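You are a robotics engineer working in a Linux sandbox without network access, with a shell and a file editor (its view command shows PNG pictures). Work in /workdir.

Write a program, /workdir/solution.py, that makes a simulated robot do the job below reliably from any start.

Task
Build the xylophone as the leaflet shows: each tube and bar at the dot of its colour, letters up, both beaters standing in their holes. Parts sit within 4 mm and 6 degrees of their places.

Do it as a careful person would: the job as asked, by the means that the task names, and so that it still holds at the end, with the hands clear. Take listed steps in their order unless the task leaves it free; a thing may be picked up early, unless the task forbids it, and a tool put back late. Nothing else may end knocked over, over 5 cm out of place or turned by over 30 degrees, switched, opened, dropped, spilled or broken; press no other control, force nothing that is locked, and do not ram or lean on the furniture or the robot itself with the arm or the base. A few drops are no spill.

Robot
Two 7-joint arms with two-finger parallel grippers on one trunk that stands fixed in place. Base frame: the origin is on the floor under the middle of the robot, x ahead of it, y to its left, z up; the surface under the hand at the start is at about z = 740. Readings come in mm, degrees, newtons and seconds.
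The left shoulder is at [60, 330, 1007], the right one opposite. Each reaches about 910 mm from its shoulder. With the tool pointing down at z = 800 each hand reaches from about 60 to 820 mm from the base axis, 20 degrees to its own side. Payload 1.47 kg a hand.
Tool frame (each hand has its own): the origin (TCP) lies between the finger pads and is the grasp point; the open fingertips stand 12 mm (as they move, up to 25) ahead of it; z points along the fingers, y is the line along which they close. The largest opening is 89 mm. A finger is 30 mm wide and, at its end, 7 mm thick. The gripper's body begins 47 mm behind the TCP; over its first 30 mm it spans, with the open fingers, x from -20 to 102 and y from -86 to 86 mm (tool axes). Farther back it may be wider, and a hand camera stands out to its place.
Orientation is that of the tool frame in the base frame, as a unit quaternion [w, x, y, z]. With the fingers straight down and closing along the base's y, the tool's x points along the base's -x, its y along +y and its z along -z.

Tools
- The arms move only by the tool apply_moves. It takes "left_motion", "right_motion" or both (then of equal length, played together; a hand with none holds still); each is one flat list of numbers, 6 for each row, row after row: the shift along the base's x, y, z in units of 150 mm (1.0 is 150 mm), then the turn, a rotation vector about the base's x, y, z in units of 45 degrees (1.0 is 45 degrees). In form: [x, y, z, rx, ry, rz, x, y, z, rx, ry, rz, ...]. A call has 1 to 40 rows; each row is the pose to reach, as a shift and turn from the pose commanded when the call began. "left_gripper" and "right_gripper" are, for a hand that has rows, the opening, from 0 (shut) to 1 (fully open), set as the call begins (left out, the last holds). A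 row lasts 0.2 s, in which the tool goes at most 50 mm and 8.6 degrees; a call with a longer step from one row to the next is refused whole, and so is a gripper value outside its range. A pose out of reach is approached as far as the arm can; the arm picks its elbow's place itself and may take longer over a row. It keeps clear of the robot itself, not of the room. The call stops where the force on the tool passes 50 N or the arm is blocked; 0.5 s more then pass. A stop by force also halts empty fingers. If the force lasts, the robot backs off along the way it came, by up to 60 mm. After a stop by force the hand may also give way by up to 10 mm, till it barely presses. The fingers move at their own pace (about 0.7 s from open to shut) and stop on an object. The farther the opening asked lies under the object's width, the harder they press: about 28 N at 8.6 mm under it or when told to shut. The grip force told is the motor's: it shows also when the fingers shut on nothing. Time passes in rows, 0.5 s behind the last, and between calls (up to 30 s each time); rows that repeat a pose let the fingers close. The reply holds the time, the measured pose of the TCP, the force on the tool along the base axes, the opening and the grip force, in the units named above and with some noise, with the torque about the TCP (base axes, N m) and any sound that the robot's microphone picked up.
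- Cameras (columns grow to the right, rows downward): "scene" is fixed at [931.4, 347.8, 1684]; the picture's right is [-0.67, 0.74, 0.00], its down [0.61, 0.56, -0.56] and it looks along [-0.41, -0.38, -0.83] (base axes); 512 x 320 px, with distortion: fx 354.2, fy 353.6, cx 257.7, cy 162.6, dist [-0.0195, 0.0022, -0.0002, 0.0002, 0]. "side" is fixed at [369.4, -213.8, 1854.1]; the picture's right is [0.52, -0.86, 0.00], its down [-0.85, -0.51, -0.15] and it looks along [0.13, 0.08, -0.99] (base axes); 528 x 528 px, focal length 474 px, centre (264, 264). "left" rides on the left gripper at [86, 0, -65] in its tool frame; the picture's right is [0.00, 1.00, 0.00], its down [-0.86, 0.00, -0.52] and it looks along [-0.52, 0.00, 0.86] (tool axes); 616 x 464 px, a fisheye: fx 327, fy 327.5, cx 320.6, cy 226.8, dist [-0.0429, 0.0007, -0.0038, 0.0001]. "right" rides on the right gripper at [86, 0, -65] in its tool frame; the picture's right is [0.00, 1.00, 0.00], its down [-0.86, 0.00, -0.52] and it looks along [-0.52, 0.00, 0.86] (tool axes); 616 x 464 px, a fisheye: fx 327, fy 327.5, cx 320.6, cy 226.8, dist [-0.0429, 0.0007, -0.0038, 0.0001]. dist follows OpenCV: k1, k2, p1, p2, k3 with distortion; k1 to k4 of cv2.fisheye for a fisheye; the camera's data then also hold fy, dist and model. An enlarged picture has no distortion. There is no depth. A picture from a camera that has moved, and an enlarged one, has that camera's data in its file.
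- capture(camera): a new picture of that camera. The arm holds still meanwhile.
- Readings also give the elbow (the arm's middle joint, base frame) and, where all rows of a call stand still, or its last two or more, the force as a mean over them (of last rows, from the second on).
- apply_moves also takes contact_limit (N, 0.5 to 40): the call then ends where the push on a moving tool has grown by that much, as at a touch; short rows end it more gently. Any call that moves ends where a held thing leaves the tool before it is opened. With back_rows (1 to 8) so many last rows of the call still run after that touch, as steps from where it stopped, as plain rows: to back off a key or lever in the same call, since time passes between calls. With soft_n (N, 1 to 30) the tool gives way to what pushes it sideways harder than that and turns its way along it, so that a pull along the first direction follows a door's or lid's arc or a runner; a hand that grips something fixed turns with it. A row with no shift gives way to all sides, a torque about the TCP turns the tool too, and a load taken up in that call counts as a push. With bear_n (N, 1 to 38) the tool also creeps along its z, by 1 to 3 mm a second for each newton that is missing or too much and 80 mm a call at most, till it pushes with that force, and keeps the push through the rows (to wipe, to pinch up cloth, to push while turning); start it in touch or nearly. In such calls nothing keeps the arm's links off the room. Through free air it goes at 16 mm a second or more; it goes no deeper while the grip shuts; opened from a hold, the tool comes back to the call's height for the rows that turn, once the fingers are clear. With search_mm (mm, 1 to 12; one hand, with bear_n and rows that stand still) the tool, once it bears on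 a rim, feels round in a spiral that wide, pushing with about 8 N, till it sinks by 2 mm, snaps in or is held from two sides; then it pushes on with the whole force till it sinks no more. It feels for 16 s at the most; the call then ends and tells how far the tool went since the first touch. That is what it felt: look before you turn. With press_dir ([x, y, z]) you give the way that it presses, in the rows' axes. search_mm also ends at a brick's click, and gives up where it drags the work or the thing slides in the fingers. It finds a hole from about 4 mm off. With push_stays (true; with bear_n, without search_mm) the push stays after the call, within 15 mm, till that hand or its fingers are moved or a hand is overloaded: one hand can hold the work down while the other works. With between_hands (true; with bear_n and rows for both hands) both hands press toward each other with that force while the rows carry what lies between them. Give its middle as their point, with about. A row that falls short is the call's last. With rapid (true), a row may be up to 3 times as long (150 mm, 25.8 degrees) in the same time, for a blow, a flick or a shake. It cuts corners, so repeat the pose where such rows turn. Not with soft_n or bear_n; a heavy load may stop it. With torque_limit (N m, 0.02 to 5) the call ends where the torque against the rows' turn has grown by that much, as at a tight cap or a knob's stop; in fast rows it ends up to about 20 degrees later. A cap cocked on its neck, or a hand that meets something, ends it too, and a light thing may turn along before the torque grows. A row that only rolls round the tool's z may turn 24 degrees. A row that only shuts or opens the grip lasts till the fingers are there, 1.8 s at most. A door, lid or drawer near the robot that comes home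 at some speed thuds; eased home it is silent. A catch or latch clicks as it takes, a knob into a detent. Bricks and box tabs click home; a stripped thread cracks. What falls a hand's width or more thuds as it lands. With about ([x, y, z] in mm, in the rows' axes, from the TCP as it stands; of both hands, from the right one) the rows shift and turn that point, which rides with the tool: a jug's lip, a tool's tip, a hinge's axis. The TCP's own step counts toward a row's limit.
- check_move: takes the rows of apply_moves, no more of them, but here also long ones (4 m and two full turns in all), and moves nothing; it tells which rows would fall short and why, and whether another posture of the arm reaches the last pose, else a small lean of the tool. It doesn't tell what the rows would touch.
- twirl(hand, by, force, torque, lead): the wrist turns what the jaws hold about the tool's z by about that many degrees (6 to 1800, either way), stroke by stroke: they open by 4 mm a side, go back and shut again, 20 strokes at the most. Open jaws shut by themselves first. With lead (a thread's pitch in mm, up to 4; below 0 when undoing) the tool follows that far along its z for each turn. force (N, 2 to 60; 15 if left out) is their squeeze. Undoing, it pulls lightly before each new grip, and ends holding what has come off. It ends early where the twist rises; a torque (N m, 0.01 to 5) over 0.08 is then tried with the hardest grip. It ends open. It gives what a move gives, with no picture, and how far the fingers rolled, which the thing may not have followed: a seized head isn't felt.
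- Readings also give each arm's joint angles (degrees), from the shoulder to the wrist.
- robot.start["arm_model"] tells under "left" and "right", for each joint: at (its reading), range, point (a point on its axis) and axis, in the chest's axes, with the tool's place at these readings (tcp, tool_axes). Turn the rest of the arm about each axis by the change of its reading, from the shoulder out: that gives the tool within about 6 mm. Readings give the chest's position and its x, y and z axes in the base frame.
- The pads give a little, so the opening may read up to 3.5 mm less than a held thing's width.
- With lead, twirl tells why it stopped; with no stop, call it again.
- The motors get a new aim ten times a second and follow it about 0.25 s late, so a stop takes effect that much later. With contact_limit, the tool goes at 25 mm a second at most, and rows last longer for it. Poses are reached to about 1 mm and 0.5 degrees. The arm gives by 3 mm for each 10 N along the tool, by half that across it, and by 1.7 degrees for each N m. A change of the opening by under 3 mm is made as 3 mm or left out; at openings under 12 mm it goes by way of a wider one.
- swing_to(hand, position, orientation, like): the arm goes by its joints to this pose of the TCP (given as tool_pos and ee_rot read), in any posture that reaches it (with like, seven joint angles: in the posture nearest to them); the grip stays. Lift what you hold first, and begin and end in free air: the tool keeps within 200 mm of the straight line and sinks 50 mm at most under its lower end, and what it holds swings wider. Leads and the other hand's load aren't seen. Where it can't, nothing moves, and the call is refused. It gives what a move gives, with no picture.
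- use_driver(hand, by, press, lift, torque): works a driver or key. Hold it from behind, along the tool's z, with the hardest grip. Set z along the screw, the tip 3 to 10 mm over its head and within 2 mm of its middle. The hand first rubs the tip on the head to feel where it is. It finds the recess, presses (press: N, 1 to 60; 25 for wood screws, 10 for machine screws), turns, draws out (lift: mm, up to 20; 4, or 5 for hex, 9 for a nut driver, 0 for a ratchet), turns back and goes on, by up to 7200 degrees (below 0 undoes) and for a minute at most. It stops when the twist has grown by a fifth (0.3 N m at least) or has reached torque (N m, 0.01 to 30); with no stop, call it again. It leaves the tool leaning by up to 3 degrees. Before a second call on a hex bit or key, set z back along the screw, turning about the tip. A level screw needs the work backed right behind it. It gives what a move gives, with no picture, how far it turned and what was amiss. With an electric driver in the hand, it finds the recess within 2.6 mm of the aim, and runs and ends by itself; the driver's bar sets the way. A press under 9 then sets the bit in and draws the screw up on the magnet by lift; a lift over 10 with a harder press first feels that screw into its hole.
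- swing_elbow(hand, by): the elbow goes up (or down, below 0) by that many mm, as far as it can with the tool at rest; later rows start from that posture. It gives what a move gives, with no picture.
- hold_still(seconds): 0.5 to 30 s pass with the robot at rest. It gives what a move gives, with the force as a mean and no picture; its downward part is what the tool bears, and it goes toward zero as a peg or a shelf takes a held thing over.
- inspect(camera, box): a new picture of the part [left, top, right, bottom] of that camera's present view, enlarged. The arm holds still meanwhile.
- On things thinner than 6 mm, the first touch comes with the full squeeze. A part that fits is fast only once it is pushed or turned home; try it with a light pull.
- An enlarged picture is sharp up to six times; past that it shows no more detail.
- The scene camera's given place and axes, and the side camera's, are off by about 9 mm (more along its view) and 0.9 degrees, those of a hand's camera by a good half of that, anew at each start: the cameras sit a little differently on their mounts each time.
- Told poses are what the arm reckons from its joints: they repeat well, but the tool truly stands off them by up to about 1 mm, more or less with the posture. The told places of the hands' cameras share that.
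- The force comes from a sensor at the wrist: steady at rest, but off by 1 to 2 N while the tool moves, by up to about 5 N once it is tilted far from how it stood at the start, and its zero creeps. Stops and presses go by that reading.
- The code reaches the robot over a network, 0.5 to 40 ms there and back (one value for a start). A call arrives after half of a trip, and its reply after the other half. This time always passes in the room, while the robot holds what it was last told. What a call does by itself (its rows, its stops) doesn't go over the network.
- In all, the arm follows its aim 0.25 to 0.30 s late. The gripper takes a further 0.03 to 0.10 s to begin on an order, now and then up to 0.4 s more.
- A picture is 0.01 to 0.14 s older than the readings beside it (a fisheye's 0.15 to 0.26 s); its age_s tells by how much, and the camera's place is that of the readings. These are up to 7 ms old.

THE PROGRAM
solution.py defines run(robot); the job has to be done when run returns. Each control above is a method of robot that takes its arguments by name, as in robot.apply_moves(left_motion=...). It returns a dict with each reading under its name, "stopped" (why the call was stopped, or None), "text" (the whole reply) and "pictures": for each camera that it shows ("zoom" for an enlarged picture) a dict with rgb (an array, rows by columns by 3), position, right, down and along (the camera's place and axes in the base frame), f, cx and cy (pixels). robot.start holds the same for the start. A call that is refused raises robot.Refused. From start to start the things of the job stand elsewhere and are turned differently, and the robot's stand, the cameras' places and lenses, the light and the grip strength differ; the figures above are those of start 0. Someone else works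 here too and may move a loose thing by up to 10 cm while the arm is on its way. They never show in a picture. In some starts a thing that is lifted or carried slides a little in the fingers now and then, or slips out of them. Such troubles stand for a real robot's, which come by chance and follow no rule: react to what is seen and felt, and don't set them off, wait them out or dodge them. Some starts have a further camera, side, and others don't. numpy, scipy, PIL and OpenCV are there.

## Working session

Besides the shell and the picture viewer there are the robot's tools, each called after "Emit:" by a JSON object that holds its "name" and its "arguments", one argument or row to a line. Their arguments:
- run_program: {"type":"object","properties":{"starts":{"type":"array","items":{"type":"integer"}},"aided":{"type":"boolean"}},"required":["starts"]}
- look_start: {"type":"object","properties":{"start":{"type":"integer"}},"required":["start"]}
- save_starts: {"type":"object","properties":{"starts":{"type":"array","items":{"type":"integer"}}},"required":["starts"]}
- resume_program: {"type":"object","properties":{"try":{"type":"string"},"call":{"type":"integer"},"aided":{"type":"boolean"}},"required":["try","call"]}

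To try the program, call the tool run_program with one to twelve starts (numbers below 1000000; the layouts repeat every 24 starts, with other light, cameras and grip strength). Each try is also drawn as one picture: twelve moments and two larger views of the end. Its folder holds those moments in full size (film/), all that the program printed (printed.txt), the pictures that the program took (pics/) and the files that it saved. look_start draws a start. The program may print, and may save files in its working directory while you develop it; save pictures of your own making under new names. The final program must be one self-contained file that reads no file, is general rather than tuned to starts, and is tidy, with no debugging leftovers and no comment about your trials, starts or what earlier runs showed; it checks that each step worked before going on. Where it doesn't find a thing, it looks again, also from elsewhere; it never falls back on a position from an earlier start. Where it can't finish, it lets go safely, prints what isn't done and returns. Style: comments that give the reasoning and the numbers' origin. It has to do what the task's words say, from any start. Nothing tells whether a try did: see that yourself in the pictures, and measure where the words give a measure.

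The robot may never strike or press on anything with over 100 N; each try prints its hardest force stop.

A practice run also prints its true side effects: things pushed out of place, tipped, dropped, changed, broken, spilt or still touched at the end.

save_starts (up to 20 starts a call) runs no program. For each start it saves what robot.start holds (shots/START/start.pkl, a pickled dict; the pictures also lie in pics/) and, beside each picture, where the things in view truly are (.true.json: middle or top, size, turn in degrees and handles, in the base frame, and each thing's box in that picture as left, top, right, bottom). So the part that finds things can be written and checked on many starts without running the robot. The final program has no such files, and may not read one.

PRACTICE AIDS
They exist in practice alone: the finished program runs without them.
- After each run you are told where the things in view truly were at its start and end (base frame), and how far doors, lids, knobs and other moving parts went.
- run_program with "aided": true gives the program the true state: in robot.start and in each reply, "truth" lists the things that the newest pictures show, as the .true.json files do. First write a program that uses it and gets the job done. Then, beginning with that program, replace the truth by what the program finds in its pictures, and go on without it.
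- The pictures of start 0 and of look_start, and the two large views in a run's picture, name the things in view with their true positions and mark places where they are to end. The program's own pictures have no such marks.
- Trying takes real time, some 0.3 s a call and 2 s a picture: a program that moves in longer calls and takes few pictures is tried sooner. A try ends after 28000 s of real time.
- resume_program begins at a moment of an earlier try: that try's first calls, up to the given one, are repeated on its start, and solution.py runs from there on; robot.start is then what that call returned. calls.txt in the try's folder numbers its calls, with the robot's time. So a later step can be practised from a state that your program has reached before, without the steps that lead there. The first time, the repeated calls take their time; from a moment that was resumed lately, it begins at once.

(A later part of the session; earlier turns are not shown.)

```bash
cd /workdir; cat src/g_scene.py
```

```text
# ---------------------------------------------------------------- where things are

SURE = 0.8          # true fits mostly get marks above this
FAIR = 0.72         # look-alikes stay below this
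LIKELY = 0.6        # worth a closer look
CELL = 4.0
CELLS = grid(np.arange(440, 841, CELL), np.arange(-400, 521, CELL), [TABLE]).reshape(101, -1, 3)


def table(top):
    return Solid(np.eye(4), (0, -900, 0), (1200, 900, top))


class Scene:
    """Keeps track of the frame and the parts, and takes the hands round them."""

    def __init__(self, robot):
        readings = dict(robot.start)
        self.left, self.right = Arm(robot, readings, "left"), Arm(robot, readings, "right")
        self.frame = Frame()
        self.tubes, self.bars = [Tube(i) for i in range(6)], [Bar(i) for i in range(6)]
        self.beaters = [Beater(0), Beater(1)]
        self.parts = [*self.tubes, *self.bars, *self.beaters]
        self.block, self.board = [], []         # in which the beaters come, and the tubes
        self.even = np.zeros(CELLS.shape[:2])   # how far round each cell no edge was seen
        self.arm = None                         # the one that is away from home

    def solids(self, without=None):
        solids = [] if self.frame.T is None else self.frame.solids(self.frame.T)
        for part in self.parts:
            if part is not without and part.T is not None:
                solids += part.solids(part.T)
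        return solids + self.block

    def obstacles(self, part, level=TABLE + 5):
        """Also what is low: the tubes' board, and the table as high as the other boards on it."""
        return [*self.solids(part), *self.board, table(np.clip(level, TABLE, TABLE + 5))]

    # ------------------------------------------------------------ getting about

    def go(self, *waypoints, **options):
        stopped = self.arm.move(*waypoints, **options)
        if stopped:
            raise Setback(f"the {self.arm.side} arm was stopped: {stopped}")

    def carry(self, goal, load=(), droop=0.0):
        """Takes hand and load to the goal, no higher than keeps them 15 mm clear on the way.

        The frame is easily pushed, so it is cleared even if the load hangs lower by the droop.
        """
        arm = self.arm
        points = np.vstack([hand_points(round(arm.width))[::3], *(solid.surface(8) for solid in load)])
        solids = [*self.solids(), table(TABLE + 25)]        # for low things that aren't known
        if droop > 15:
            solids.append(self.frame.solids(raised(self.frame.T, Frame.PIN_TOP + droop - 15))[0])
        way = [arm.tool, *arm.between(arm.tool, goal, 16)]
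        heights = []
        for T in way:
            clear = (h for h in range(0, 300, 8) if clearance(apply(T, points) + Z * h, solids, 20) > 15)
            heights.append(T[2, 3] + next(clear, 300))
        # Rise a step early and sink a step late, and don't dip between two obstacles.
        heights = maximum_filter1d(heights, 3)
        heights = np.minimum(np.maximum.accumulate(heights), np.maximum.accumulate(heights[::-1])[::-1])
        self.go(*(arm.within_reach(raised(T, z - T[2, 3])) for T, z in zip(way, heights)), goal, step=24)

    def travel(self, arm, goal, opening):
        """Takes an empty hand to the goal: on a long way up, across by the joints, and down."""
        if self.arm not in (None, arm):
            self.park()
        self.arm = arm
        if norm(gap(arm.tool, goal)) < 70:
            self.carry(goal)
            if abs(arm.width - opening) > 10:
                arm.set_fingers(opening)
            return
        # A swing may sink by 50 mm. Nothing stands higher than the beaters, wherever they are.
        top = max([TABLE + 180, *(p.T[2, 3] for p in self.beaters if p.T is not None)]) + 75
        up, over = (arm.within_reach(raised(T, max(0, top - apply(T, hand_points(OPEN))[:, 2].min())))
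                    for T in (arm.tool, goal))
        if norm(gap(arm.tool, up)) > 5:
            self.go(up)
        if arm.swing(over):
            raise Setback(f"the {arm.side} arm was stopped on its way")
        self.go(goal, opening=opening)

    def park(self):
        if self.arm:
            self.travel(self.arm, self.arm.home, OPEN)
            self.arm = None

    def look_at(self, target, distance, tilt=31, bearing=0, arm=None):
        """A picture from that far, or from higher where the hand has no room."""
        if arm is None:
            near = self.left if target[1] > 0 else self.right
            arm = self.arm if self.arm and target[1] * self.arm.sign > -100 else near
        T = arm.viewpoint(np.asarray(target, float), bearing * arm.sign, tilt, distance)
        while arm.room([T], OPEN, self.solids()) < 25:
            T = arm.within_reach(raised(T, 15))
        self.travel(arm, T, OPEN)
        return arm.look()

    # ------------------------------------------------------------ the frame

    def fit_frame(self, view, guess, screens=()):
        slack = [10, 10, 10, 1.5, 1.5, 4]       # enough for a camera not yet calibrated
        for reach in (8, 3):
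            built_in = [s for part in self.parts if part.seated for s in part.solids(guess @ part.place)]
            fit = Fit(view, self.frame, guess, slack, reach, [*screens, *built_in])
            guess = fit.T
        return fit

    def spot_frame(self, view, screens=()):
        """The frame's fit, wherever it stands in the picture; None if it isn't there."""
        layers = self.frame.template([bar.slot for bar in self.bars if bar.seated])
        fits = [self.fit_frame(view, pose((x, y, DECK)) @ turn(Z, yaw + half), screens)
                for _, x, y, yaw in scan(view, layers, (600, 0), 280, np.arange(0, 360, 4), 4, 6)
                for half in (0, 180)]
        best = max(fits, key=lambda fit: fit.support * ramp(fit.count, 0, 100))
        return best if best.support > 0.77 and best.count > 80 else None

    def set_frame(self, T):
        self.frame.T = T
        for part in self.parts:
            if part.seated:
                part.T = T @ part.place

    def find_frame(self, arm):
        for x, y, height in ((590, 120, 380), (540, 20, 320), (680, 40, 340), (600, 250, 340)):
            fit = self.spot_frame(self.look_at((x, y * arm.sign, DECK), height, arm=arm))
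            if fit:
                return self.set_frame(fit.T)
        raise Setback("the frame wasn't found")

    def review_frame(self):
        if not self.follow_frame(self.look_at(self.frame.T[:3, 3], 280)):
            self.find_frame(self.arm)

    def calibrate_camera(self, arm):
        """The frame is seen from all round; what is left over is the camera's mount error."""
        for _ in range(3):
            if self.frame.T is None:
                self.find_frame(arm)
            fits = []
            # Only views off its middle tell the camera's roll from the frame's turn.
            for x, y, bearing, tilt in ((0, 130, 70, 31), (0, 0, -40, 52), (0, -80, -70, 31),
                                        (-100, 0, 0, 31), (0, 0, 0, 15)):
                view = self.look_at(self.frame.T[:3, 3] + (x, y * arm.sign, 0), 260, tilt, bearing, arm)
                fit = self.fit_frame(view, self.frame.T)
                if fit.support < 0.77:
                    fit = self.spot_frame(view)
                if fit:
                    fits.append(fit)
                    self.frame.T = fit.T
            if len(fits) >= 4:
                mount, T, misfit = calibrate(fits)
                if misfit < 5:
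                    arm.mount = mount
                    return self.set_frame(T)
            self.frame.T = None
        raise Setback(f"the {arm.side} camera couldn't be calibrated")

    def follow_frame(self, view, screens=()):
        """Measures the frame anew. Returns False if it is seen not to be where it was."""
        screens = [*screens, *(s for p in self.parts if p.T is not None for s in p.solids(p.T))]
        level = pose((*self.frame.T[:2, 3], DECK)) @ turn(Z, heading(self.frame.T[:3, 0]))
        fit = Fit(view, self.frame, level, [2, 2, 0.5, 0.1, 0.1, 1], 3, screens)
        if fit.support < SURE:
            wider = Fit(view, self.frame, level, [8, 8, 0.5, 0.1, 0.1, 3], 8, screens)
            fit = wider if wider.support > max(fit.support + 0.1, FAIR) else fit
        if fit.count > 60 and fit.support > 0.6:
            self.set_frame(fit.T)
        return fit.count <= 60 or fit.support > 0.6

    # ------------------------------------------------------------ the parts

    def spot(self, view, part, centre, radius, rests, mistaken=()):
        """The part's best sighting in the picture, as (mark, pose)."""
        screens = self.solids(part)
        twins = [solid for other in self.parts if other is not part and other.stuff == part.stuff
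                 and other.T is not None for solid in other.solids(other.T)]
        found = [(0.0, None)]

        def possible(T):
            """Not inside the frame, in mid-air or off the table, and not the other part of its
            colour, seen nearer than it is."""
            beyond, points = 2 * apply(T, part.outline(T)[0]) - view.eye, part.points(T)
            return (screens[0].distance(T[:3, 3]) > 0 and clearance(points, [*screens, table(TABLE + 20)]) < 25
                    and points[:, 0].mean() > 410 and hidden(view.eye, beyond, twins, 2).mean() < 0.5
                    and all(norm(apply(T, part.middle) - wrong) > 15 for wrong in mistaken))

        for order, rest in enumerate(rests):
            found += [(mark - 0.03 * (order > 0), T) for mark, T in
                      part.sightings(view, rest, centre, radius, screens) if possible(T)]
            found.sort(key=lambda sighting: -sighting[0])
            if found[0][0] > SURE + 0.05:
                return found[0]
        better = [part.shake(view, *sighting, screens) for sighting in found[:4] if sighting[0] > 0.35]
        return max([found[0], *(s for s in better if possible(s[1]))], key=lambda sighting: sighting[0])

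    def note_even_spots(self, view):
        seen = view.sees(CELLS.reshape(-1, 3), self.solids()[:1]).reshape(self.even.shape)
        even = seen & (view.sample("uneven", view.project(CELLS)) < 0.5)
        self.even = np.maximum(self.even, CELL * cv2.distanceTransform(np.uint8(even), cv2.DIST_L2, 5))

    def survey(self, arm, parts, spots):
        """Looks straight down on the spots and keeps the best sighting of each part."""
        marks = dict.fromkeys(parts, LIKELY)
        for x, y in spots:
            view = self.look_at((x, y, TABLE), 370, arm=arm)
            self.note_even_spots(view)
            for part in parts:
                if marks[part] < SURE + 0.1:
                    mark, T = self.spot(view, part, view.eye, 290, part.rests()[:2])
                    if mark > marks[part]:
                        marks[part], part.T = mark, T

    def note_board(self):
        """The beaters tell roughly where their board is, and its outline tells the rest."""
        if all(beater.T is not None for beater in self.beaters):
            a, b = sorted((beater.T[:2, 3] for beater in self.beaters), key=lambda point: -point[1])
            if abs(norm(b - a) - 80) < 15:
                guess = pose((*(a + b) / 2, TABLE)) @ turn(Z, heading(b - a) + 90)
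                view = self.look_at(apply(guess, X * Board.FRONT / 2), 300)
                fit = Fit(view, Board(), guess, [3, 3, 0.1, 0.1, 0.1, 3], 15, self.solids())
                self.block, self.board = ([solid] for solid in Board().solids(fit.T))

    def confirm(self, part):
        """A look-alike doesn't stay where it is when it is seen nearer and from other sides."""
        for bearing in (0, 50, -50):
            before = apply(part.T, part.middle)
            mark = self.look_closely(self.look_at(before, 220, 40, bearing), part)
            if mark <= LIKELY:
                return False
            steady = norm(apply(part.T, part.middle) - before) < 12
            if part.seated or mark > (FAIR if steady else SURE + 0.05):
                return True
        return False

    def search(self, part):
        """Looks for the part all over the table, beginning where it was last."""
        first, mistaken = part.last_seen, []
        spots = sorted(grid([500, 700], [-380, -190, 0, 190, 380]), key=lambda spot: norm(spot - first))
        for x, y in [first, *spots, *(spot + (90, 60) for spot in spots[:4])]:
            view = self.look_at((x, y, TABLE), 370)
            self.note_even_spots(view)
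            for _ in range(2):
                mark, part.T = self.spot(view, part, view.eye, 250, part.rests() + part.odd_rests(), mistaken)
                if mark < LIKELY:
                    break
                mistaken.append(apply(part.T, part.middle))
                if self.confirm(part):
                    return
            part.lose(first)
        raise Lost("it wasn't found")

    def look_closely(self, view, wanted):
        """Measures the wanted part and its neighbours anew, and returns the wanted one's mark."""
        centre = apply(wanted.T, wanted.middle)
        for part in [p for p in self.parts if p is not wanted and not p.seated] + [wanted]:
            mark, T, rests, screens = 0.0, None, part.rests(), self.solids(part)
            if part.T is not None:
                middle = apply(part.T, part.middle)
                if part is not wanted and (norm(middle - centre) > 170
                                           or part.in_sight(view, part.T, screens) < 0.7):
                    continue
                mark, T = part.shake(view, *part.judge(view, part.T, screens), screens)
                rests.insert(0, pose(-middle * [1, 1, 0]) @ part.T)
            if mark < SURE:
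                again = self.spot(view, part, centre if T is None else middle, 130, rests)
                if again[0] > mark + 0.05:
                    mark, T = again
            if mark > (LIKELY if part is wanted else SURE):
                part.T = T
            elif part.T is not None and (part is wanted or mark < 0.35):
                part.lose(middle)
        if mark > LIKELY and norm((wanted.T - self.frame.T @ wanted.place)[:3, 3]) < 10:
            self.check(view, wanted)
        return mark

    def check(self, view, part):
        """Notes whether the part is seen to sit in its place."""
        self.follow_frame(view)
        place = self.frame.T @ part.place
        part.seated, T = part.sits(view, place, self.solids(part))
        part.T = place if part.seated else T
```

```bash
cd /workdir; cat src/h_job.py
```

```text
# ---------------------------------------------------------------- the job

ATTEMPTS = 24       # for each part; a fall may cost three to four
TOUCH = 5           # N; the force reading is off by up to 2 N while the tool moves


class Job(Scene):
    """Takes the parts to their places one by one."""

    def __init__(self, robot):
        super().__init__(robot)
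        self.grip = None        # how the hand at work holds its part
        self.trust = 0.0        # the support of the fit which told that

    # ------------------------------------------------------------ planning

    def places(self, part):
        """Puts in its place, where it may be let go once it is 8 mm in."""
        return [Put(cost, self.frame.T @ part.place @ lean, min(30, part.travel - 8))
                for cost, lean in part.leeway]

    def stands(self, arm, part):
        """Puts on even, open spots of the table, turned so that the next grip comes easily."""
        solids, puts = self.solids(part), []
        here = arm.tool[:3, 3] if part.T is None else part.T[:3, 3]
        costs = (6 * ramp(self.even, 30, 12) + norm(CELLS - here, axis=2) / 150
                 + 6 * ramp(clearance(CELLS[:, :, None] + Z * 20, solids, 130), 130, 30))
        costs[(ROOM.distance(CELLS) > -20) | (CELLS[..., 0] > HANDY)] = np.inf
        for spot in part.stood:
            costs += 6 * (norm(CELLS - spot, axis=2) < 70)
        for _ in range(6):
            best = np.unravel_index(costs.argmin(), costs.shape)
            spot, facing = CELLS[best], heading(arm.shoulder - CELLS[best])
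            for cost, attitude in part.stands:
                rest = part.resting(attitude, TABLE + 5)
                for yaw in part.yaws(rest, 30):
                    T = pose(spot * [1, 1, 0]) @ turn(Z, yaw) @ rest
                    points = part.points(T)
                    free = clearance(points, solids)
                    if free > 12 and ROOM.distance(points).max() < 0:
                        askew = abs(abs(wrap(yaw - facing)) - 70) / 30 * (rest[2, 2] < 0.1)
                        cells = ((points - CELLS[0, 0])[:, :2] / CELL).astype(int)
                        rough = 6 * ramp(self.even[tuple(cells.T)], 12, 0).mean()
                        puts.append(Put(costs[best] + cost + askew + rough + 4 * ramp(free, 60, 12), T, 14))
            costs[norm(CELLS - spot, axis=2) < 70] = np.inf
        return puts

    def plan(self, part):
        """Directly to its place if one grip serves at both ends. Else it is set down for a new
        grip, and if there is no room for any grip, it is dragged."""
        lowest = part.points(part.T)[:, 2].min()
        solids, at_put = self.obstacles(part, lowest), self.obstacles(part)
        arms = [self.left, self.right][::1 if part.T[1, 3] > -60 else -1]

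        def examine(cost, option, bound):
            arm, grip, puts = option
            pick = best_pick(arm, part, grip, solids, bound - cost)
            put = pick and best_put(arm, pick.tool, part, grip, puts, at_put, bound - cost - pick.cost)
            return put and pick._replace(cost=cost + pick.cost + put.cost,
                                         stands=None if puts is places else puts)

        def directly():
            # To line a part up, the camera has to look down on it.
            sighted = [g for g in grips if angle(apply(inv(g.T), CAMERA) - part.leads.mean(0), Z) < 50]
            return cheapest([(grip.cost + 6 * (arm is arms[1]), (arm, grip, places))
                             for arm in arms for grip in sighted], examine)

        def by_a_stand(arm):
            stands = self.stands(arm, part)
            return cheapest([(grip.cost, (arm, grip, stands)) for grip in grips], examine)

        def by_a_drag():
            on_table = lowest < DECK - 60
            return on_table and (best_drag(arms[0], part, solids) or best_drag(arms[1], part, solids))

        grips, places = part.grips(), self.places(part)
        # Something unknown may be in the fingers' way, so every fourth try is a drag.
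        plan = (part.fumbles % 4 == 3 and by_a_drag() or directly() or by_a_stand(arms[0])
                or by_a_stand(arms[1]) or by_a_drag())
        if not plan:
            part.lose(part.T[:3, 3])
            raise Setback("no hand has room and reach to take it")
        return plan

    # ------------------------------------------------------------ taking a part

    def approach(self, part):
        """Brings a hand over the part and returns the plan, or None if the part is in its place.

        The part may be moved while the arm is on its way, so the last look comes last.
        """
        seen_from = None
        for attempt in range(8):
            if part.T is None:
                self.search(part)
            if part.seated:
                return None
            plan, before = self.plan(part), apply(part.T, part.middle)
            hover = plan.arm.within_reach(backed(plan.tool, HOVER))
            if seen_from is not None and plan.arm is self.arm and norm(gap(seen_from, hover)) < 18:
                return plan
            self.travel(plan.arm, hover, plan.opening)
            self.look_closely(self.arm.look(), part)
            seen_from = None if part.T is None else hover
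            if part.T is None:
                part.missed.append(plan.tool)
            # In a tight spot each look may favour another grip, and one of them has to be tried.
            elif attempt > 2 and not part.seated and norm(apply(part.T, part.middle) - before) < 6:
                return plan._replace(tool=pose(apply(part.T, part.middle) - before) @ plan.tool)
        raise Setback("it couldn't be seen clearly")

    def pick(self, part, plan):
        arm = self.arm
        part.missed.append(plan.tool)
        part.fumbles += 1
        # A lying beater is thin, and a picture tells its height badly; so the table is felt for.
        feel = 12 * (part in self.beaters and part.T[2, 2] < 0.5)
        touched = arm.move(backed(plan.tool, 40), backed(plan.tool, -feel), step=5, opening=plan.opening,
                           contact_limit=TOUCH + 1)
        off = gap(plan.tool, arm.tool)[:3]
        if off[2] > 4 or norm(off) > 4 + feel:
            raise Setback("the fingers met something on the way down")
        if touched:         # the tips come forward as they shut
            self.go(raised(arm.tool, 2))
        arm.set_fingers(0)
        # Taken askew, it may only turn once it is lifted.
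        if not arm.holds or not -8 < arm.width - plan.grip.span < max(8, plan.opening - plan.grip.span - 16):
            raise Setback(f"the fingers shut to {arm.width:.0f} mm, not {plan.grip.span:.0f}")
        # The fingers centre the part between them.
        astray = (inv(arm.tool) @ plan.tool @ plan.grip.T - plan.grip.T)[:3, 3]
        self.grip, self.trust = plan.grip._replace(T=pose(astray * [1, 0, 1]) @ plan.grip.T), 0.0
        part.missed.pop()
        part.fumbles = 0
        part.lose(part.T[:3, 3])
        self.go(raised(arm.tool, part.lift), step=15)

    def drag(self, part, plan):
        """The pads hold better than the table, so the part comes along under the fingertips."""
        arm = self.arm
        part.fumbles = 0
        arm.set_fingers(0)
        self.go(backed(plan.tool, 14))
        # Something low may be in its way, so this drag isn't to be tried twice.
        part.stood += [apply(part.T, part.middle) + plan.drag * t for t in (0, 1)]
        if not arm.move(raised(plan.tool, -14), step=2, contact_limit=TOUCH):
            raise Setback("the fingertips didn't meet it")
        self.go(pose(plan.drag) @ arm.tool, step=5, bear_n=6, press_dir=[0, 0, -1])
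        part.T = pose(plan.drag) @ part.T
        self.go(backed(arm.tool, HOVER))

    # ------------------------------------------------------------ with the part in hand

    def refit(self, view, shape, play, pivot, slides):
        """The shape's fit where the held part was or, if that is poor, where it may have slid to.

        The slides are shifts, and turns about the pivot, in the tool's axes.
        """
        tool = self.arm.tool

        def fit(guess, slack=play):
            return Fit(view, shape, tool @ guess, slack, 3, axes=tool[:3, :3])

        # Without clear signs, as with a tube's floor in the shade, it is taken not to have turned.
        best, unturned = fit(self.grip.T), fit(self.grip.T, [*play[:3], 0.25, 0.25, 0.25])
        if unturned.support > best.support - 0.02:
            best = unturned
        if best.support < SURE:
            other = best
            for slide in sorted(slides, key=norm):
                slid = fit(nudge(pose(pivot), slide) @ pose(-pivot) @ self.grip.T)
                other = max(other, slid, key=lambda f: f.support)
                if other.support > 0.93:
                    break
            if other.support > best.support + 0.08:
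                best = other
        return best if best.support > 0.55 else None

    def measure_grip(self, view, part):
        """Where the part is in the fingers now. It can only slide and turn between the pads."""
        shape, turns = (part.ball, [0]) if part in self.beaters else (part, np.arange(-30, 31, 5))
        slides = [*grid(np.arange(-12, 13, 6), [0], [-5, 0, 5, 10], [0], turns, [0]),
                  *grid([-6, 0, 6], [0], [0, 6], [0], np.arange(-90, 91, 5), [0])]
        fit = self.refit(view, shape, part.play, Z * 17, slides)
        if fit is None:
            raise Setback("it isn't seen well in the fingers")
        # A small change that is seen less clearly comes from edges behind the part.
        held = inv(self.arm.tool) @ fit.T
        if fit.support > self.trust - 0.03 or norm(gap(self.grip.T, held)) > 2.5:
            self.grip, self.trust = self.grip._replace(T=held), fit.support

    def measure_tip(self, view, beater):
        """A beater's tip and its socket are a mere 9 pixels wide, so the picture is enlarged."""
        close = self.arm.enlarge(view, apply(self.arm.tool @ self.grip.T, beater.leads[0]))
        # It may have stood a little aslant when it was taken, and swung between the pads since.
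        aslant = unit(np.cross(Y, self.grip.T[:3, 2]))
        for shape, swing, turns in ((beater.shaft, 0.05, np.outer(np.arange(-6, 6.1, 1), aslant)),
                                    (beater.tip, 2, np.outer(np.arange(-24, 24.1, 1.5), Y))):
            fit = self.refit(close, shape, [0.01, 0.01, 0.01, 1, swing, 1], self.grip.T[:3, 3],
                             np.hstack([0 * turns, turns]))
            if fit:
                self.grip = self.grip._replace(T=inv(self.arm.tool) @ fit.T)
        socket = self.frame.T @ pose(Frame.SOCKETS[beater.slot])
        shaft = cylinder(self.arm.tool @ self.grip.T, 2, -beater.length, 0)
        fit = Fit(close, self.frame.socket, socket, [4, 4, 0.01, 1, 1, 1], 6, [shaft])
        if fit.support > 0.65:
            self.set_frame(pose(gap(socket, fit.T)[:3]) @ self.frame.T)

    def steer(self, goal, **options):
        """Takes the held part straight to that pose. Returns whether it touched something."""
        T = goal @ inv(self.grip.T)
        stopped = self.arm.move(T, **options)
        if not self.arm.holds:
            raise Setback("it slipped out of the fingers")
        if not stopped and norm(gap(self.arm.tool, T)[:3]) > 5:
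            raise Setback("the arm doesn't reach there")
        return bool(stopped)

    def choose_put(self, part, puts):
        put = best_put(self.arm, self.arm.tool, part, self.grip, puts, self.obstacles(part))
        if put is None:
            raise Setback("it can't be put there as it is held")
        return put

    def hover(self, part, put, offset):
        """Carries the part to so far from the put and measures it there."""
        T = put.goal @ inv(self.grip.T)
        over = self.arm.within_reach(pose(offset) @ T)
        # Till it has been seen in the fingers, it may have swung down between the pads.
        points = part.points(self.grip.T)
        droop = norm(points, axis=1).max() + (points @ over[2, :3]).min()
        self.carry(over, part.solids(self.grip.T), 0 if self.trust else droop)
        if not self.arm.holds:
            raise Setback("it slipped out of the fingers")
        if norm(gap(self.arm.tool, over)[:3]) > 5:
            part.missed.append(T)
            raise Setback("the arm doesn't reach there")
        view = self.arm.look()
        self.measure_grip(view, part)
        return view

    def line_up(self, part, offset):
        """Holds the part so far from where it enters, and measures it and the frame in one
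        picture. Returns the put."""
        put = self.choose_put(part, self.places(part))
        for _ in range(4):
            shift = self.frame.T[:3, :3] @ (offset + Z * part.travel)
            view = self.hover(part, put, shift)
            if not self.follow_frame(view, part.solids(self.arm.tool @ self.grip.T)):
                self.go(self.arm.within_reach(raised(self.arm.tool, 130)))
                fit = self.spot_frame(self.arm.look(), part.solids(self.arm.tool @ self.grip.T))
                if fit is None:
                    raise Setback("the frame isn't seen where it was")
                self.set_frame(fit.T)
            elif part in self.beaters:
                self.measure_tip(view, part)
            put = self.choose_put(part, self.places(part))
            if norm(gap(self.arm.tool @ self.grip.T, pose(shift) @ put.goal)) < 4 + offset[2] / 3:
                break
        return put

    def insert(self, part):
        """Tries gently to enter, each time where the hole most likely is after the misses so far.

        The arm lands up to 0.5 mm off its aim, which is most of the clearance. A miss may turn
        the part in the fingers, so it is measured anew each time.
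        """
        spots = grid(np.arange(-6, 6.1, 0.5), np.arange(-6, 6.1, 0.5), [0]) * part.clearance
        odds = None
        for _ in range(12):
            self.line_up(part, part.lookout)
            put = self.line_up(part, Z * 10)
            if odds is None:    # if it has turned between the pads unseen, it is far off along them
                off, across = norm(spots, axis=1) / part.clearance, spots @ self.arm.tool[:3, 1] / part.clearance
                odds = np.exp(-(off / 2) ** 2) + 0.4 * np.exp(-(off / 6) ** 2 - across ** 2)
            entry = raised(put.goal, part.travel)
            aim = pose(spots[odds.argmax()]) @ entry
            self.steer(raised(aim, 7))
            self.steer(raised(aim, 4))
            if not self.steer(raised(aim, -8), step=1.5, contact_limit=TOUCH):
                # On from where it went in. Should it bind, it slides home once it is let go.
                # A beater's tip may have passed beside the frame, so the hole's bottom is felt for.
                T, feel = self.arm.tool @ self.grip.T, 10 * (part in self.beaters and put.drop == 0)
                down = raised(T, put.goal[2, 3] + put.drop - feel - T[2, 3])
                if not self.steer(down, step=4, contact_limit=TOUCH + 1) and feel:
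                    raise Setback("its tip has missed the frame")
                self.let_go(part)
                self.check(self.arm.look(), part)
                if not part.seated:
                    raise Setback("it isn't seen in its place")
                return
            tried = (apply(self.arm.tool @ self.grip.T, part.leads) - apply(entry, part.leads)).mean(0)
            odds *= 0.5 + ramp(norm((spots - tried)[:, :2], axis=1) / part.clearance, 0.5, 1.5)
            self.trust = 0.0
            self.steer(raised(aim, 20))
        raise Setback("it doesn't go in")

    def set_down(self, part, stands):
        """Sets the held part on the table, or as gently as can be right where it is."""
        try:
            self.hover(part, self.choose_put(part, stands), Z * 45)
            goal = self.choose_put(part, stands).goal
            self.carry(raised(goal, 15) @ inv(self.grip.T), part.solids(self.grip.T))
        except Setback:
            if not self.arm.holds:
                raise
        T = self.arm.tool @ self.grip.T
        self.steer(raised(T, TABLE - 6 - part.points(T)[:, 2].min()), step=3, contact_limit=TOUCH)
        self.let_go(part)
        part.stood.append(apply(part.T, part.middle))

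    def let_go(self, part):
        arm = self.arm
        part.T, self.grip = arm.tool @ self.grip.T, None
        arm.set_fingers(max(arm.width + SLACKEN + 1, 14))       # the opening reads a little low in a hold
        self.go(backed(arm.tool, 28), step=10)
        self.go(arm.within_reach(backed(arm.tool, 30)))

    def recover(self, part):
        """After a setback: leaves the hand empty and in free air."""
        arm = self.arm
        if self.grip and arm.holds:
            self.trust = 0.0
            with contextlib.suppress(Setback):
                return self.set_down(part, self.stands(arm, part))
        if self.grip:
            part.lose((arm.tool @ self.grip.T)[:3, 3])
            self.grip = None
        if arm:
            arm.set_fingers(max(arm.width + SLACKEN, 36))
            arm.move(arm.within_reach(backed(arm.tool, HOVER)))

    # ------------------------------------------------------------ the whole

    def install(self, part):
        """Works on the part till it is seen in its place, or three approaches in a row fail."""
        fruitless, upset = 0, False
        for _ in range(ATTEMPTS):
            if part.seated or fruitless == 3:
                return
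            fruitless += 1
            try:
                if upset:
                    self.review_frame()
                    upset = False
                plan = self.approach(part)
                fruitless = 0
                if plan is None:
                    return
                if plan.grip is None:
                    self.drag(part, plan)
                    continue
                self.pick(part, plan)
                if plan.stands:
                    self.set_down(part, plan.stands)
                else:
                    self.insert(part)
            except Setback as setback:
                print(f"{part.name}: {setback}")
                if isinstance(setback, Lost):
                    return
                self.recover(part)
                upset = True

    def inspect(self):
        """A last look at all that shows from above; the tubes were checked before they were covered."""
        self.review_frame()
        for parts in (self.bars[:3], self.bars[3:], self.beaters):
            view = self.look_at(apply(self.frame.T, np.mean([p.place[:3, 3] for p in parts], 0)), 230, 20)
            for part in parts:
                if part.seated:
                    self.check(view, part)

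    def build(self):
        for arm in (self.left, self.right):
            arm.swing(arm.home)
        self.calibrate_camera(self.right)
        self.survey(self.right, self.bars, ((540, -300), (720, -300)))
        self.calibrate_camera(self.left)
        self.survey(self.left, self.tubes + self.beaters, ((500, 170), (500, 360), (690, 280)))
        self.note_board()
        for _ in range(2):
            for part in self.parts:
                if part not in self.bars or self.tubes[part.slot].seated:      # a bar covers its hole
                    self.install(part)
            self.inspect()
            if all(part.seated for part in self.parts):
                break


def run(robot):
    job = Job(robot)
    for step in (job.build, job.park):
        try:
            step()
        except Setback as setback:
            print(setback)
    missing = [part.name for part in job.parts if not part.seated]
    print("Not in place: " + ", ".join(missing) if missing else "The xylophone is built.")
```

```bash
cd /workdir; cat dev_tail.py; cat x1.py; cat build.py; cat lg.sh; cat ed.py; cat dbg.py; cat t18.py; cat mkres.py
```

```text
# ======================================================== development tracing
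import pickle, time as _time, traceback, builtins
_L=[]; _V=[]; _F=[]; _J=[None]
def _n(*a):
    _L.append(' '.join(str(x) for x in a))
def _r(v,k=1): return '['+' '.join('%g'%(x+0) for x in np.round(np.asarray(v,float),k))+']'
def _wrap(cls,name,after=None,before=None):
    f=getattr(cls,name)
    def g(self,*a,**k):
        if before: before(self,*a,**k)
        r=f(self,*a,**k)
        if after: after(self,r,*a,**k)
        return r
    setattr(cls,name,g)
_calls=[0]
def _call(s,r,name,**k):
    _calls[0]+=1; R=s.readings
    _n(f"  #{_calls[0]} {s.side[0]} {name[:5]} n{len(k.get(s.side+'_motion',[]))//6}",{a:(round(b,2) if isinstance(b,float) else b) for a,b in k.items() if 'motion' not in a and a not in('position','orientation','like','hand')} or '',R[s.side+'_tool_pos'],'F',R[s.side+'_wrist_force'],'w',s.width,'q',[int(x) for x in R[s.side+'_joint angles']],'t',R['time_s'],r or '')
    if 'short' in R['text'] or 'thud' in R['text']: _n('   TEXT',[l for l in R['text'].split('\n') if 'short' in l or 'thud' in l])
_wrap(Arm,'call',_call)
class _Tap:
    def __init__(s,robot): s._r=robot; s.start=robot.start; s.Refused=robot.Refused; s.truth=None
    def __getattr__(s,k): return getattr(s._r,k)
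    def capture(s,**k):
        r=s._r.capture(**k); _calls[0]+=1; s.truth=r.get('truth'); s.pic={a:b for a,b in r['pictures'][k['camera']].items() if a!='rgb'}; return r
    def inspect(s,**k):
        r=s._r.inspect(**k); _calls[0]+=1; s.pic={a:b for a,b in r['pictures']['zoom'].items() if a!='rgb'}; return r
def _look(s,v,*a):
    v.id=len(_V); _V.append(dict(side=s.side,pic=s.robot.pic,mount=s.mount,white=s.white,tool=s.tool,width=s.width,truth=s.robot.truth,call=_calls[0],frame=_J[0].frame.T,even=_J[0].even.astype(np.uint8),block=[(b.T,b.half) for b in _J[0].block],board=[(b.T,b.half) for b in _J[0].board],parts=[(p.T,p.seated) for p in _J[0].parts],grip=getattr(_J[0],'grip',None) and tuple(_J[0].grip)))
    _n(f"  #{_calls[0]} VIEW {v.id}")
_wrap(Arm,'look',_look); _wrap(Arm,'enlarge',_look)
def _fit(s,r,view,shape,guess,*a,**k):
    _F.append((view.id,getattr(shape,'name',type(shape).__name__.lower()) if not isinstance(shape,Shape) else shape.edges.__name__.split('_')[0],s.T,s.support,s.count))
_wrap(Fit,'__init__',_fit)
def _tr(part,T):
    t=_V[-1]['truth']
    if not t or T is None: return ''
    name=part.name.replace('tube','resonator') if 'beater' not in part.name else 'xylophone beater'
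    c=apply(T,part.middle if 'beater' not in part.name else (0,0,-80.5)); q=[x for x in t if x['name']==name]
    if not q: return 'truth?'
    q=min(q,key=lambda x:norm(c-x['centre'])); return f"err{_r(c-q['centre'],0)} tilt{angle(T[:3,2],Z):.0f}/{q['tilt']}"
_wrap(Scene,'calibrate_camera',lambda s,r,arm:_n('CAL',arm.side,_r(arm.mount,2),'frame',_r(s.frame.T[:3,3]),round(heading(s.frame.T[:3,0]),1)))
_wrap(Scene,'spot',lambda s,r,v,part,c,rad,rests,*a,**k:_n(' SPOT' if len(rests)>6 else ' spot','v%d'%v.id,part.name,round(r[0],2),r[1] is not None and _r(r[1][:3,3],0),_tr(part,r[1])))
_wrap(Scene,'look_closely',lambda s,r,v,part:_n(' close','v%d'%v.id,round(r,2),part.T is not None and _r(part.T[:3,3],0),_tr(part,part.T)))
_old=[None,None]
_wrap(Scene,'follow_frame',lambda s,r,*a:_n(' frame',r,round(_F[-1][3],2),_F[-1][4],_r(gap(_old[0],s.frame.T),2)),lambda s,*a:_old.__setitem__(0,s.frame.T))
def _gd(T): return f"az{azimuth(T):.0f} tilt{np.degrees(np.arctan2(T[2,0],-T[2,2])):.0f} lean{np.degrees(np.arcsin(T[2,1])):.0f}"
_wrap(Job,'pick',None,lambda s,part,r:_n(' PICK',round(r.cost,1),r.arm.side[0],_gd(r.tool),'open',round(r.opening),'STAGE' if r.stands else 'direct'))
_wrap(Job,'drag',None,lambda s,part,r:_n(' DRAG',round(r.cost,1),r.arm.side[0],_gd(r.tool),_r(r.drag,0)))
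def _bs(v,part): 
    f=[f for f in _F if f[0]==v.id and f[1] in (part.name,'ball')]; return f"{f[0][3]:.2f}/{f[0][4]}"+(f" best{max(x[3] for x in f):.2f}" if len(f)>1 else '') if f else '-'
_wrap(Job,'measure_grip',lambda s,r,v,part:_n(' grip','v%d'%v.id,_bs(v,part),_r(gap(_old[0],s.grip.T)),_tr(part,s.arm.tool@s.grip.T)),lambda s,*a:_old.__setitem__(0,s.grip.T))
_wrap(Job,'steer',lambda s,r,*a,**k:k.get('step')==1.5 and _n(' peck','MISS' if r else 'in',_gd(s.arm.tool)))
_wrap(Job,'measure_tip',lambda s,r,v,part:_n(' tip','v%d'%(len(_V)-1),_r(gap(_old[0],s.grip.T)),'sup %.2f'%max(f[3] for f in _F if f[0]==len(_V)-1 and f[1]=='tip'),'socket %.2f'%_F[-1][3],_r(gap(_old[1],s.frame.T)[:2]),_tr(part,s.arm.tool@s.grip.T)),lambda s,*a:_old.__setitem__(slice(0,2),[s.grip.T,s.frame.T]))
_wrap(Job,'let_go',lambda s,r,part:_n(' let go',_r(part.T[:3,3],0),'tilt',round(angle(part.T[:3,2],Z))))
_wrap(Scene,'check',lambda s,r,v,part:_n(' CHECK' if part.seated else ' CHECK-NO','v%d'%v.id,part.name,round(_F[-1][3],2),_r(gap(s.frame.T@part.place,_F[-1][2])),_tr(part,_F[-1][2])))
_wrap(Job,'install',None,lambda s,part:part.seated or _n('INSTALL',part.name,'call',_calls[0],'cpu',round(_time.process_time())))
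_wrap(Job,'__init__',lambda s,r,*a:_J.__setitem__(0,s))
_wrap(Setback,'__init__',lambda s,r,*a:_n('SETBACK #%d'%_calls[0],*a))
def inject(chance,seed,most=2):
    """development only: lets the part fall somewhere on the way"""
    rng=np.random.default_rng(seed); go=Scene.go; carry=Scene.carry; state={'on':False}; count={}
    def carry2(s,goal,load=(),*a):
        key=sum(p.seated for p in s.parts)
        state['on']=bool(load) and norm(gap(s.arm.tool,goal)[:3])>90 and count.get(key,0)<most and rng.random()<(chance if key<12 else 2*chance)
        count[key]=count.get(key,0)+state['on']
        carry(s,goal,load,*a)
    def go2(s,*w,**k):
        if not state['on']: return go(s,*w,**k)
        state['on']=False; i=int(rng.integers(1,max(2,len(w)*0.6))); go(s,*w[:i],**k); s.arm.move(*w[i:i+3],opening=s.arm.width+10,**k); s.arm.set_fingers(0)
        _n('INJECT at',_r(s.arm.tool[:3,3],0)); raise Setback('injected drop')
    Scene.carry=carry2; Scene.go=go2
_run=run
def run(robot):
    try: DEV(_Tap(robot)) if 'DEV' in globals() else _run(_Tap(robot))
    except Exception: _n(traceback.format_exc()); print(traceback.format_exc()[-700:])
    _n('END call',_calls[0],'cpu',round(_time.process_time()))
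    open('log.txt','w').write('\n'.join(_L)+'\n'); pickle.dump((_V,_F),open('log.pkl','wb'))
_wrap(Scene,'note_board',lambda s,r:_n('BOARD',s.block and (_r(s.block[0].T[:2,3]),round(heading(s.block[0].T[:3,0]),1),round(_F[-1][3],2),_F[-1][4])))
def DEV(robot):
    inject(0.25, int(abs(robot.start['left_tool_pos'][0])*10), 1)
    _run(robot)
import glob,sys
s=''.join(open(f).read() for f in sorted(glob.glob('/workdir/src/[a-y]_*.py')))
if 'final' not in sys.argv: s+=open('/workdir/dev_tail.py').read()
for a in sys.argv[1:]:
    if a.endswith('.py'): s+='\n'+open(a).read()
compile(s,'solution.py','exec'); open('/workdir/solution.py','w').write(s); print(len(s.split('\n')),'lines')
#!/bin/bash
# lg.sh run [pattern] : condensed log
for d in /workdir/runs/$1; do echo "== $d"; grep -v "^  #" $d/log.txt | grep -v "^ spot\|astray\|^ frame True" | sed 's/np.float64//g' | cut -c1-${2:-150}; done
def _p(p): return '/workdir/'+p if '.' in p else f'/workdir/src/{p}.py'
def sub(p,a,b):
    p=_p(p); s=open(p).read(); assert s.count(a)==1,(p,a,s.count(a)); open(p,'w').write(s.replace(a,b))
def between(p,a,b,new):
    p=_p(p); s=open(p).read(); i=s.index(a); j=s.index(b,i) if b else len(s); open(p,'w').write(s[:i]+new+s[j:])
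from lib import *
import sys,os
PARTS=[*[Tube(i) for i in range(6)],*[Bar(i) for i in range(6)],Beater(0),Beater(1)]; BY={p.name:p for p in PARTS}; BY['frame']=Frame()
class Run:
    def __init__(s,name):
        s.dir=sorted(glob.glob(f'/workdir/runs/{name}*'))[0]; s.V,s.F=pickle.load(open(s.dir+'/log.pkl','rb'))
        s.files=sorted((f for f in glob.glob(s.dir+'/pics/*.png') if not os.path.basename(f).startswith('000')),key=lambda f:int(os.path.basename(f).split('_')[0]))
        s.files=s.files[len(s.files)-len(s.V):]
    def view(s,i):
        d=s.V[i]; pic=dict(d['pic'],rgb=cv2.imread(s.files[i])[...,::-1].copy())
        v=View(pic,d['mount'],d['white'],finger_solids(d['tool'],d['width'])+body_solids(d['tool'])[:1]); v.d=d; return v
    def screens(s,i,name):
        d=s.V[i]; out=[] if name=='frame' or d['frame'] is None else Frame().solids(d['frame'])
        for p,(T,_) in zip(PARTS,d['parts']):
            if T is not None and p.name!=name: out+=p.solids(T)
        return out
    def job(s,i):
        import types
        st=int(s.dir.split('start')[-1].split('_')[0]); J=Job(types.SimpleNamespace(start=pickle.load(open(f'/workdir/shots/{st%24}/start.pkl','rb'))))
        d=s.V[i]; J.frame.T=d['frame']
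        for p,(T,x) in zip(J.parts,d['parts']): p.T,p.seated=T,x
        for a in (J.left,J.right):
            T=d['tool'] if a.side==d['side'] else a.home; x,y,z,w=Rotation.from_matrix(T[:3,:3]).as_quat()
            a.readings.update({a.side+'_tool_pos':T[:3,3],a.side+'_ee_rot':[w,x,y,z],a.side+'_width':d['width']})
        J.arm=getattr(J,d['side']); J.grip=d['grip'] and Grip(*d['grip']); J.even[:]=d['even'] if d.get('even',np.zeros(1)).shape==J.even.shape else 30; J.board=[Solid(T,-h,h) for T,h in d.get('board',[])]; J.block=[Solid(T,-h,h) for T,h in d.get('block',[])]; return J
    def best(s,i,name):
        f=[f for f in s.F if f[0]==i and f[1]==name]; return max(f,key=lambda f:f[3]*min(1,f[4]/60)) if f else None
def crop(v,fit,size=400,pad=1.25):
    uv=v.project(apply(fit.T,fit.points)); c=(uv.max(0)+uv.min(0))/2; r=max(20,(uv.max(0)-uv.min(0)).max()/2*pad); k=size/(2*r)
    M=np.array([[k,0,size/2-k*c[0]],[0,k,size/2-k*c[1]]]); im=cv2.warpAffine((np.clip(v.rgb,0,1)*255).astype(np.uint8),M,(size,size),flags=cv2.INTER_CUBIC)
    for P,col in fitpts(fit):
        for u in v.project(P): cv2.circle(im,tuple(np.round((u@M[:,:2].T+M[:,2])*8).astype(int)),9,col,-1,cv2.LINE_AA,3)
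    return im
def label(im,t): cv2.putText(im,t,(4,14),0,.45,(255,255,0),1,cv2.LINE_AA); return im
if __name__=='__main__':
    ims=[]; r=None
    for a in sys.argv[1:]:
        if ':' not in a: r=Run(a); continue
        i,name=a.split(':'); i=int(i); v=r.view(i); name=name.replace('_',' ')
        if not name: ims.append(label(draw(v,[]),a)); continue
        b=r.best(i,name)
        if b is None: print("no fit",a); continue
        f=Fit(v,BY[name],b[2],[.01]*6,1,r.screens(i,name)); ims.append(label(crop(v,f),f'{a} {f.support:.2f}'))
    sheet(ims,4 if max(i.shape[1] for i in ims)<500 else 3,'a')
from dbg import *
# replay searches: run view part
r=Run(sys.argv[1]); p0=sys.argv[2].replace('_',' ')
for i in map(int,sys.argv[3:]):
    J=r.job(i); p=[q for q in J.parts if q.name==p0][0]; v=r.view(i); t0=time.time()
    if p.T is None: m,T=J.spot(v,p,v.eye,250,p.rests()+p.odd_rests()); k='spot'
    else: m=J.look_closely(v,p); T=p.T; k='close'
    print(i,k,round(m,2),T is not None and (T[:3,3].round(),T[:3,2].round(2)),round(time.time()-t0,1),flush=True)
# mkres.py run view -> res.py with restore(robot); prints the call to resume at
import sys,pickle,glob,numpy as np
d=sorted(glob.glob(f'/workdir/runs/{sys.argv[1]}*'))[0]; V,F=pickle.load(open(d+'/log.pkl','rb')); i=int(sys.argv[2]); v=V[i]
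st=int(d.split('start')[-1].split('_')[0]); S=pickle.load(open(f'/workdir/shots/{st%24}/start.pkl','rb'))
L=lambda a: None if a is None else np.round(a,5).tolist()
cams={s:[(L(x['mount']),L(x['white'])) for x in V if x['side']==s][-1] for s in ('left','right') if any(x['side']==s for x in V)}
extra={k:S[k] for k in ('chest position','chest axes','arm_model')}
open('/workdir/res.py','w').write(f'''
def restore(robot):
    robot.start={{**{extra!r},**robot.start}}
    job=Job(robot)
    for s,(m,w) in {cams!r}.items(): getattr(job,s).mount,getattr(job,s).white=np.array(m),np.array(w)
    job.frame.T=np.array({L(v['frame'])})
    for p,(T,s) in zip(job.parts,{[(L(T),s) for T,s in v['parts']]!r}): p.T,p.seated=(None if T is None else np.array(T)),s
    g={v['grip'] and (L(v['grip'][0]),float(v['grip'][1]),0)!r}
    job.grip=g and Grip(np.array(g[0]),*g[1:]); job.arm=job.{v['side']}; job.even[:]={'np.frombuffer(__import__("zlib").decompress(%r),np.uint8).reshape(job.even.shape)'%__import__('zlib').compress(v['even'].tobytes()) if 'even' in v else 30}
    job.block=[Solid(np.array(T),-np.array(h),h) for T,h in {[(L(T),L(h)) for T,h in v.get('block',[])]}]
    job.board=[Solid(np.array(T),-np.array(h),h) for T,h in {[(L(T),L(h)) for T,h in v.get('board',[])]}]
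    _calls[0]={v['call']}
    return job
''')
print('resume at',v['call'])
```

```bash
cd /workdir; cat runs/019_start71/printed.txt | head -40; echo; cat runs/019_start62/printed.txt | head -40; grep -n "red tube" runs/019_start71/log.txt | cut -c1-200 | head -50
```

```text
red tube: it isn't seen in its place
orange tube: injected drop
orange tube: it isn't seen in its place
green tube: the left arm was stopped: stopped in row 4 (left hand): the held thing left the tool
green tube: injected drop
blue tube: injected drop
blue tube: the fingers shut to 0 mm, not 33
orange bar: the fingers met something on the way down
purple bar: injected drop
beater 2: injected drop
The xylophone is built.

orange tube: injected drop
orange tube: no hand has room and reach to take it
orange tube: it wasn't found
blue tube: injected drop
purple tube: the left arm was stopped: stopped in row 4 (left hand): the held thing left the tool
blue bar: injected drop
The xylophone is built.
66: spot v13 red tube 0.88 [690 277 826] err[5 2 -5] tilt0/0
77: spot v14 red tube 0.81 [688 273 828] err[3 -2 -3] tilt0/0
84: spot v15 red tube 0.92 [685 275 831] err[0 0 0] tilt0/0
90:INSTALL red tube call 65 cpu 54
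120: CHECK-NO v20 red tube 1.0 [-0.7 -1.8 4.6 0 0.1 0] err[1 0 4] tilt0/0
133: CHECK v22 red tube 1.0 [-0.4 -0.1 0.8 -1.1 -0.7 0] err[0 -1 1] tilt1/0
```

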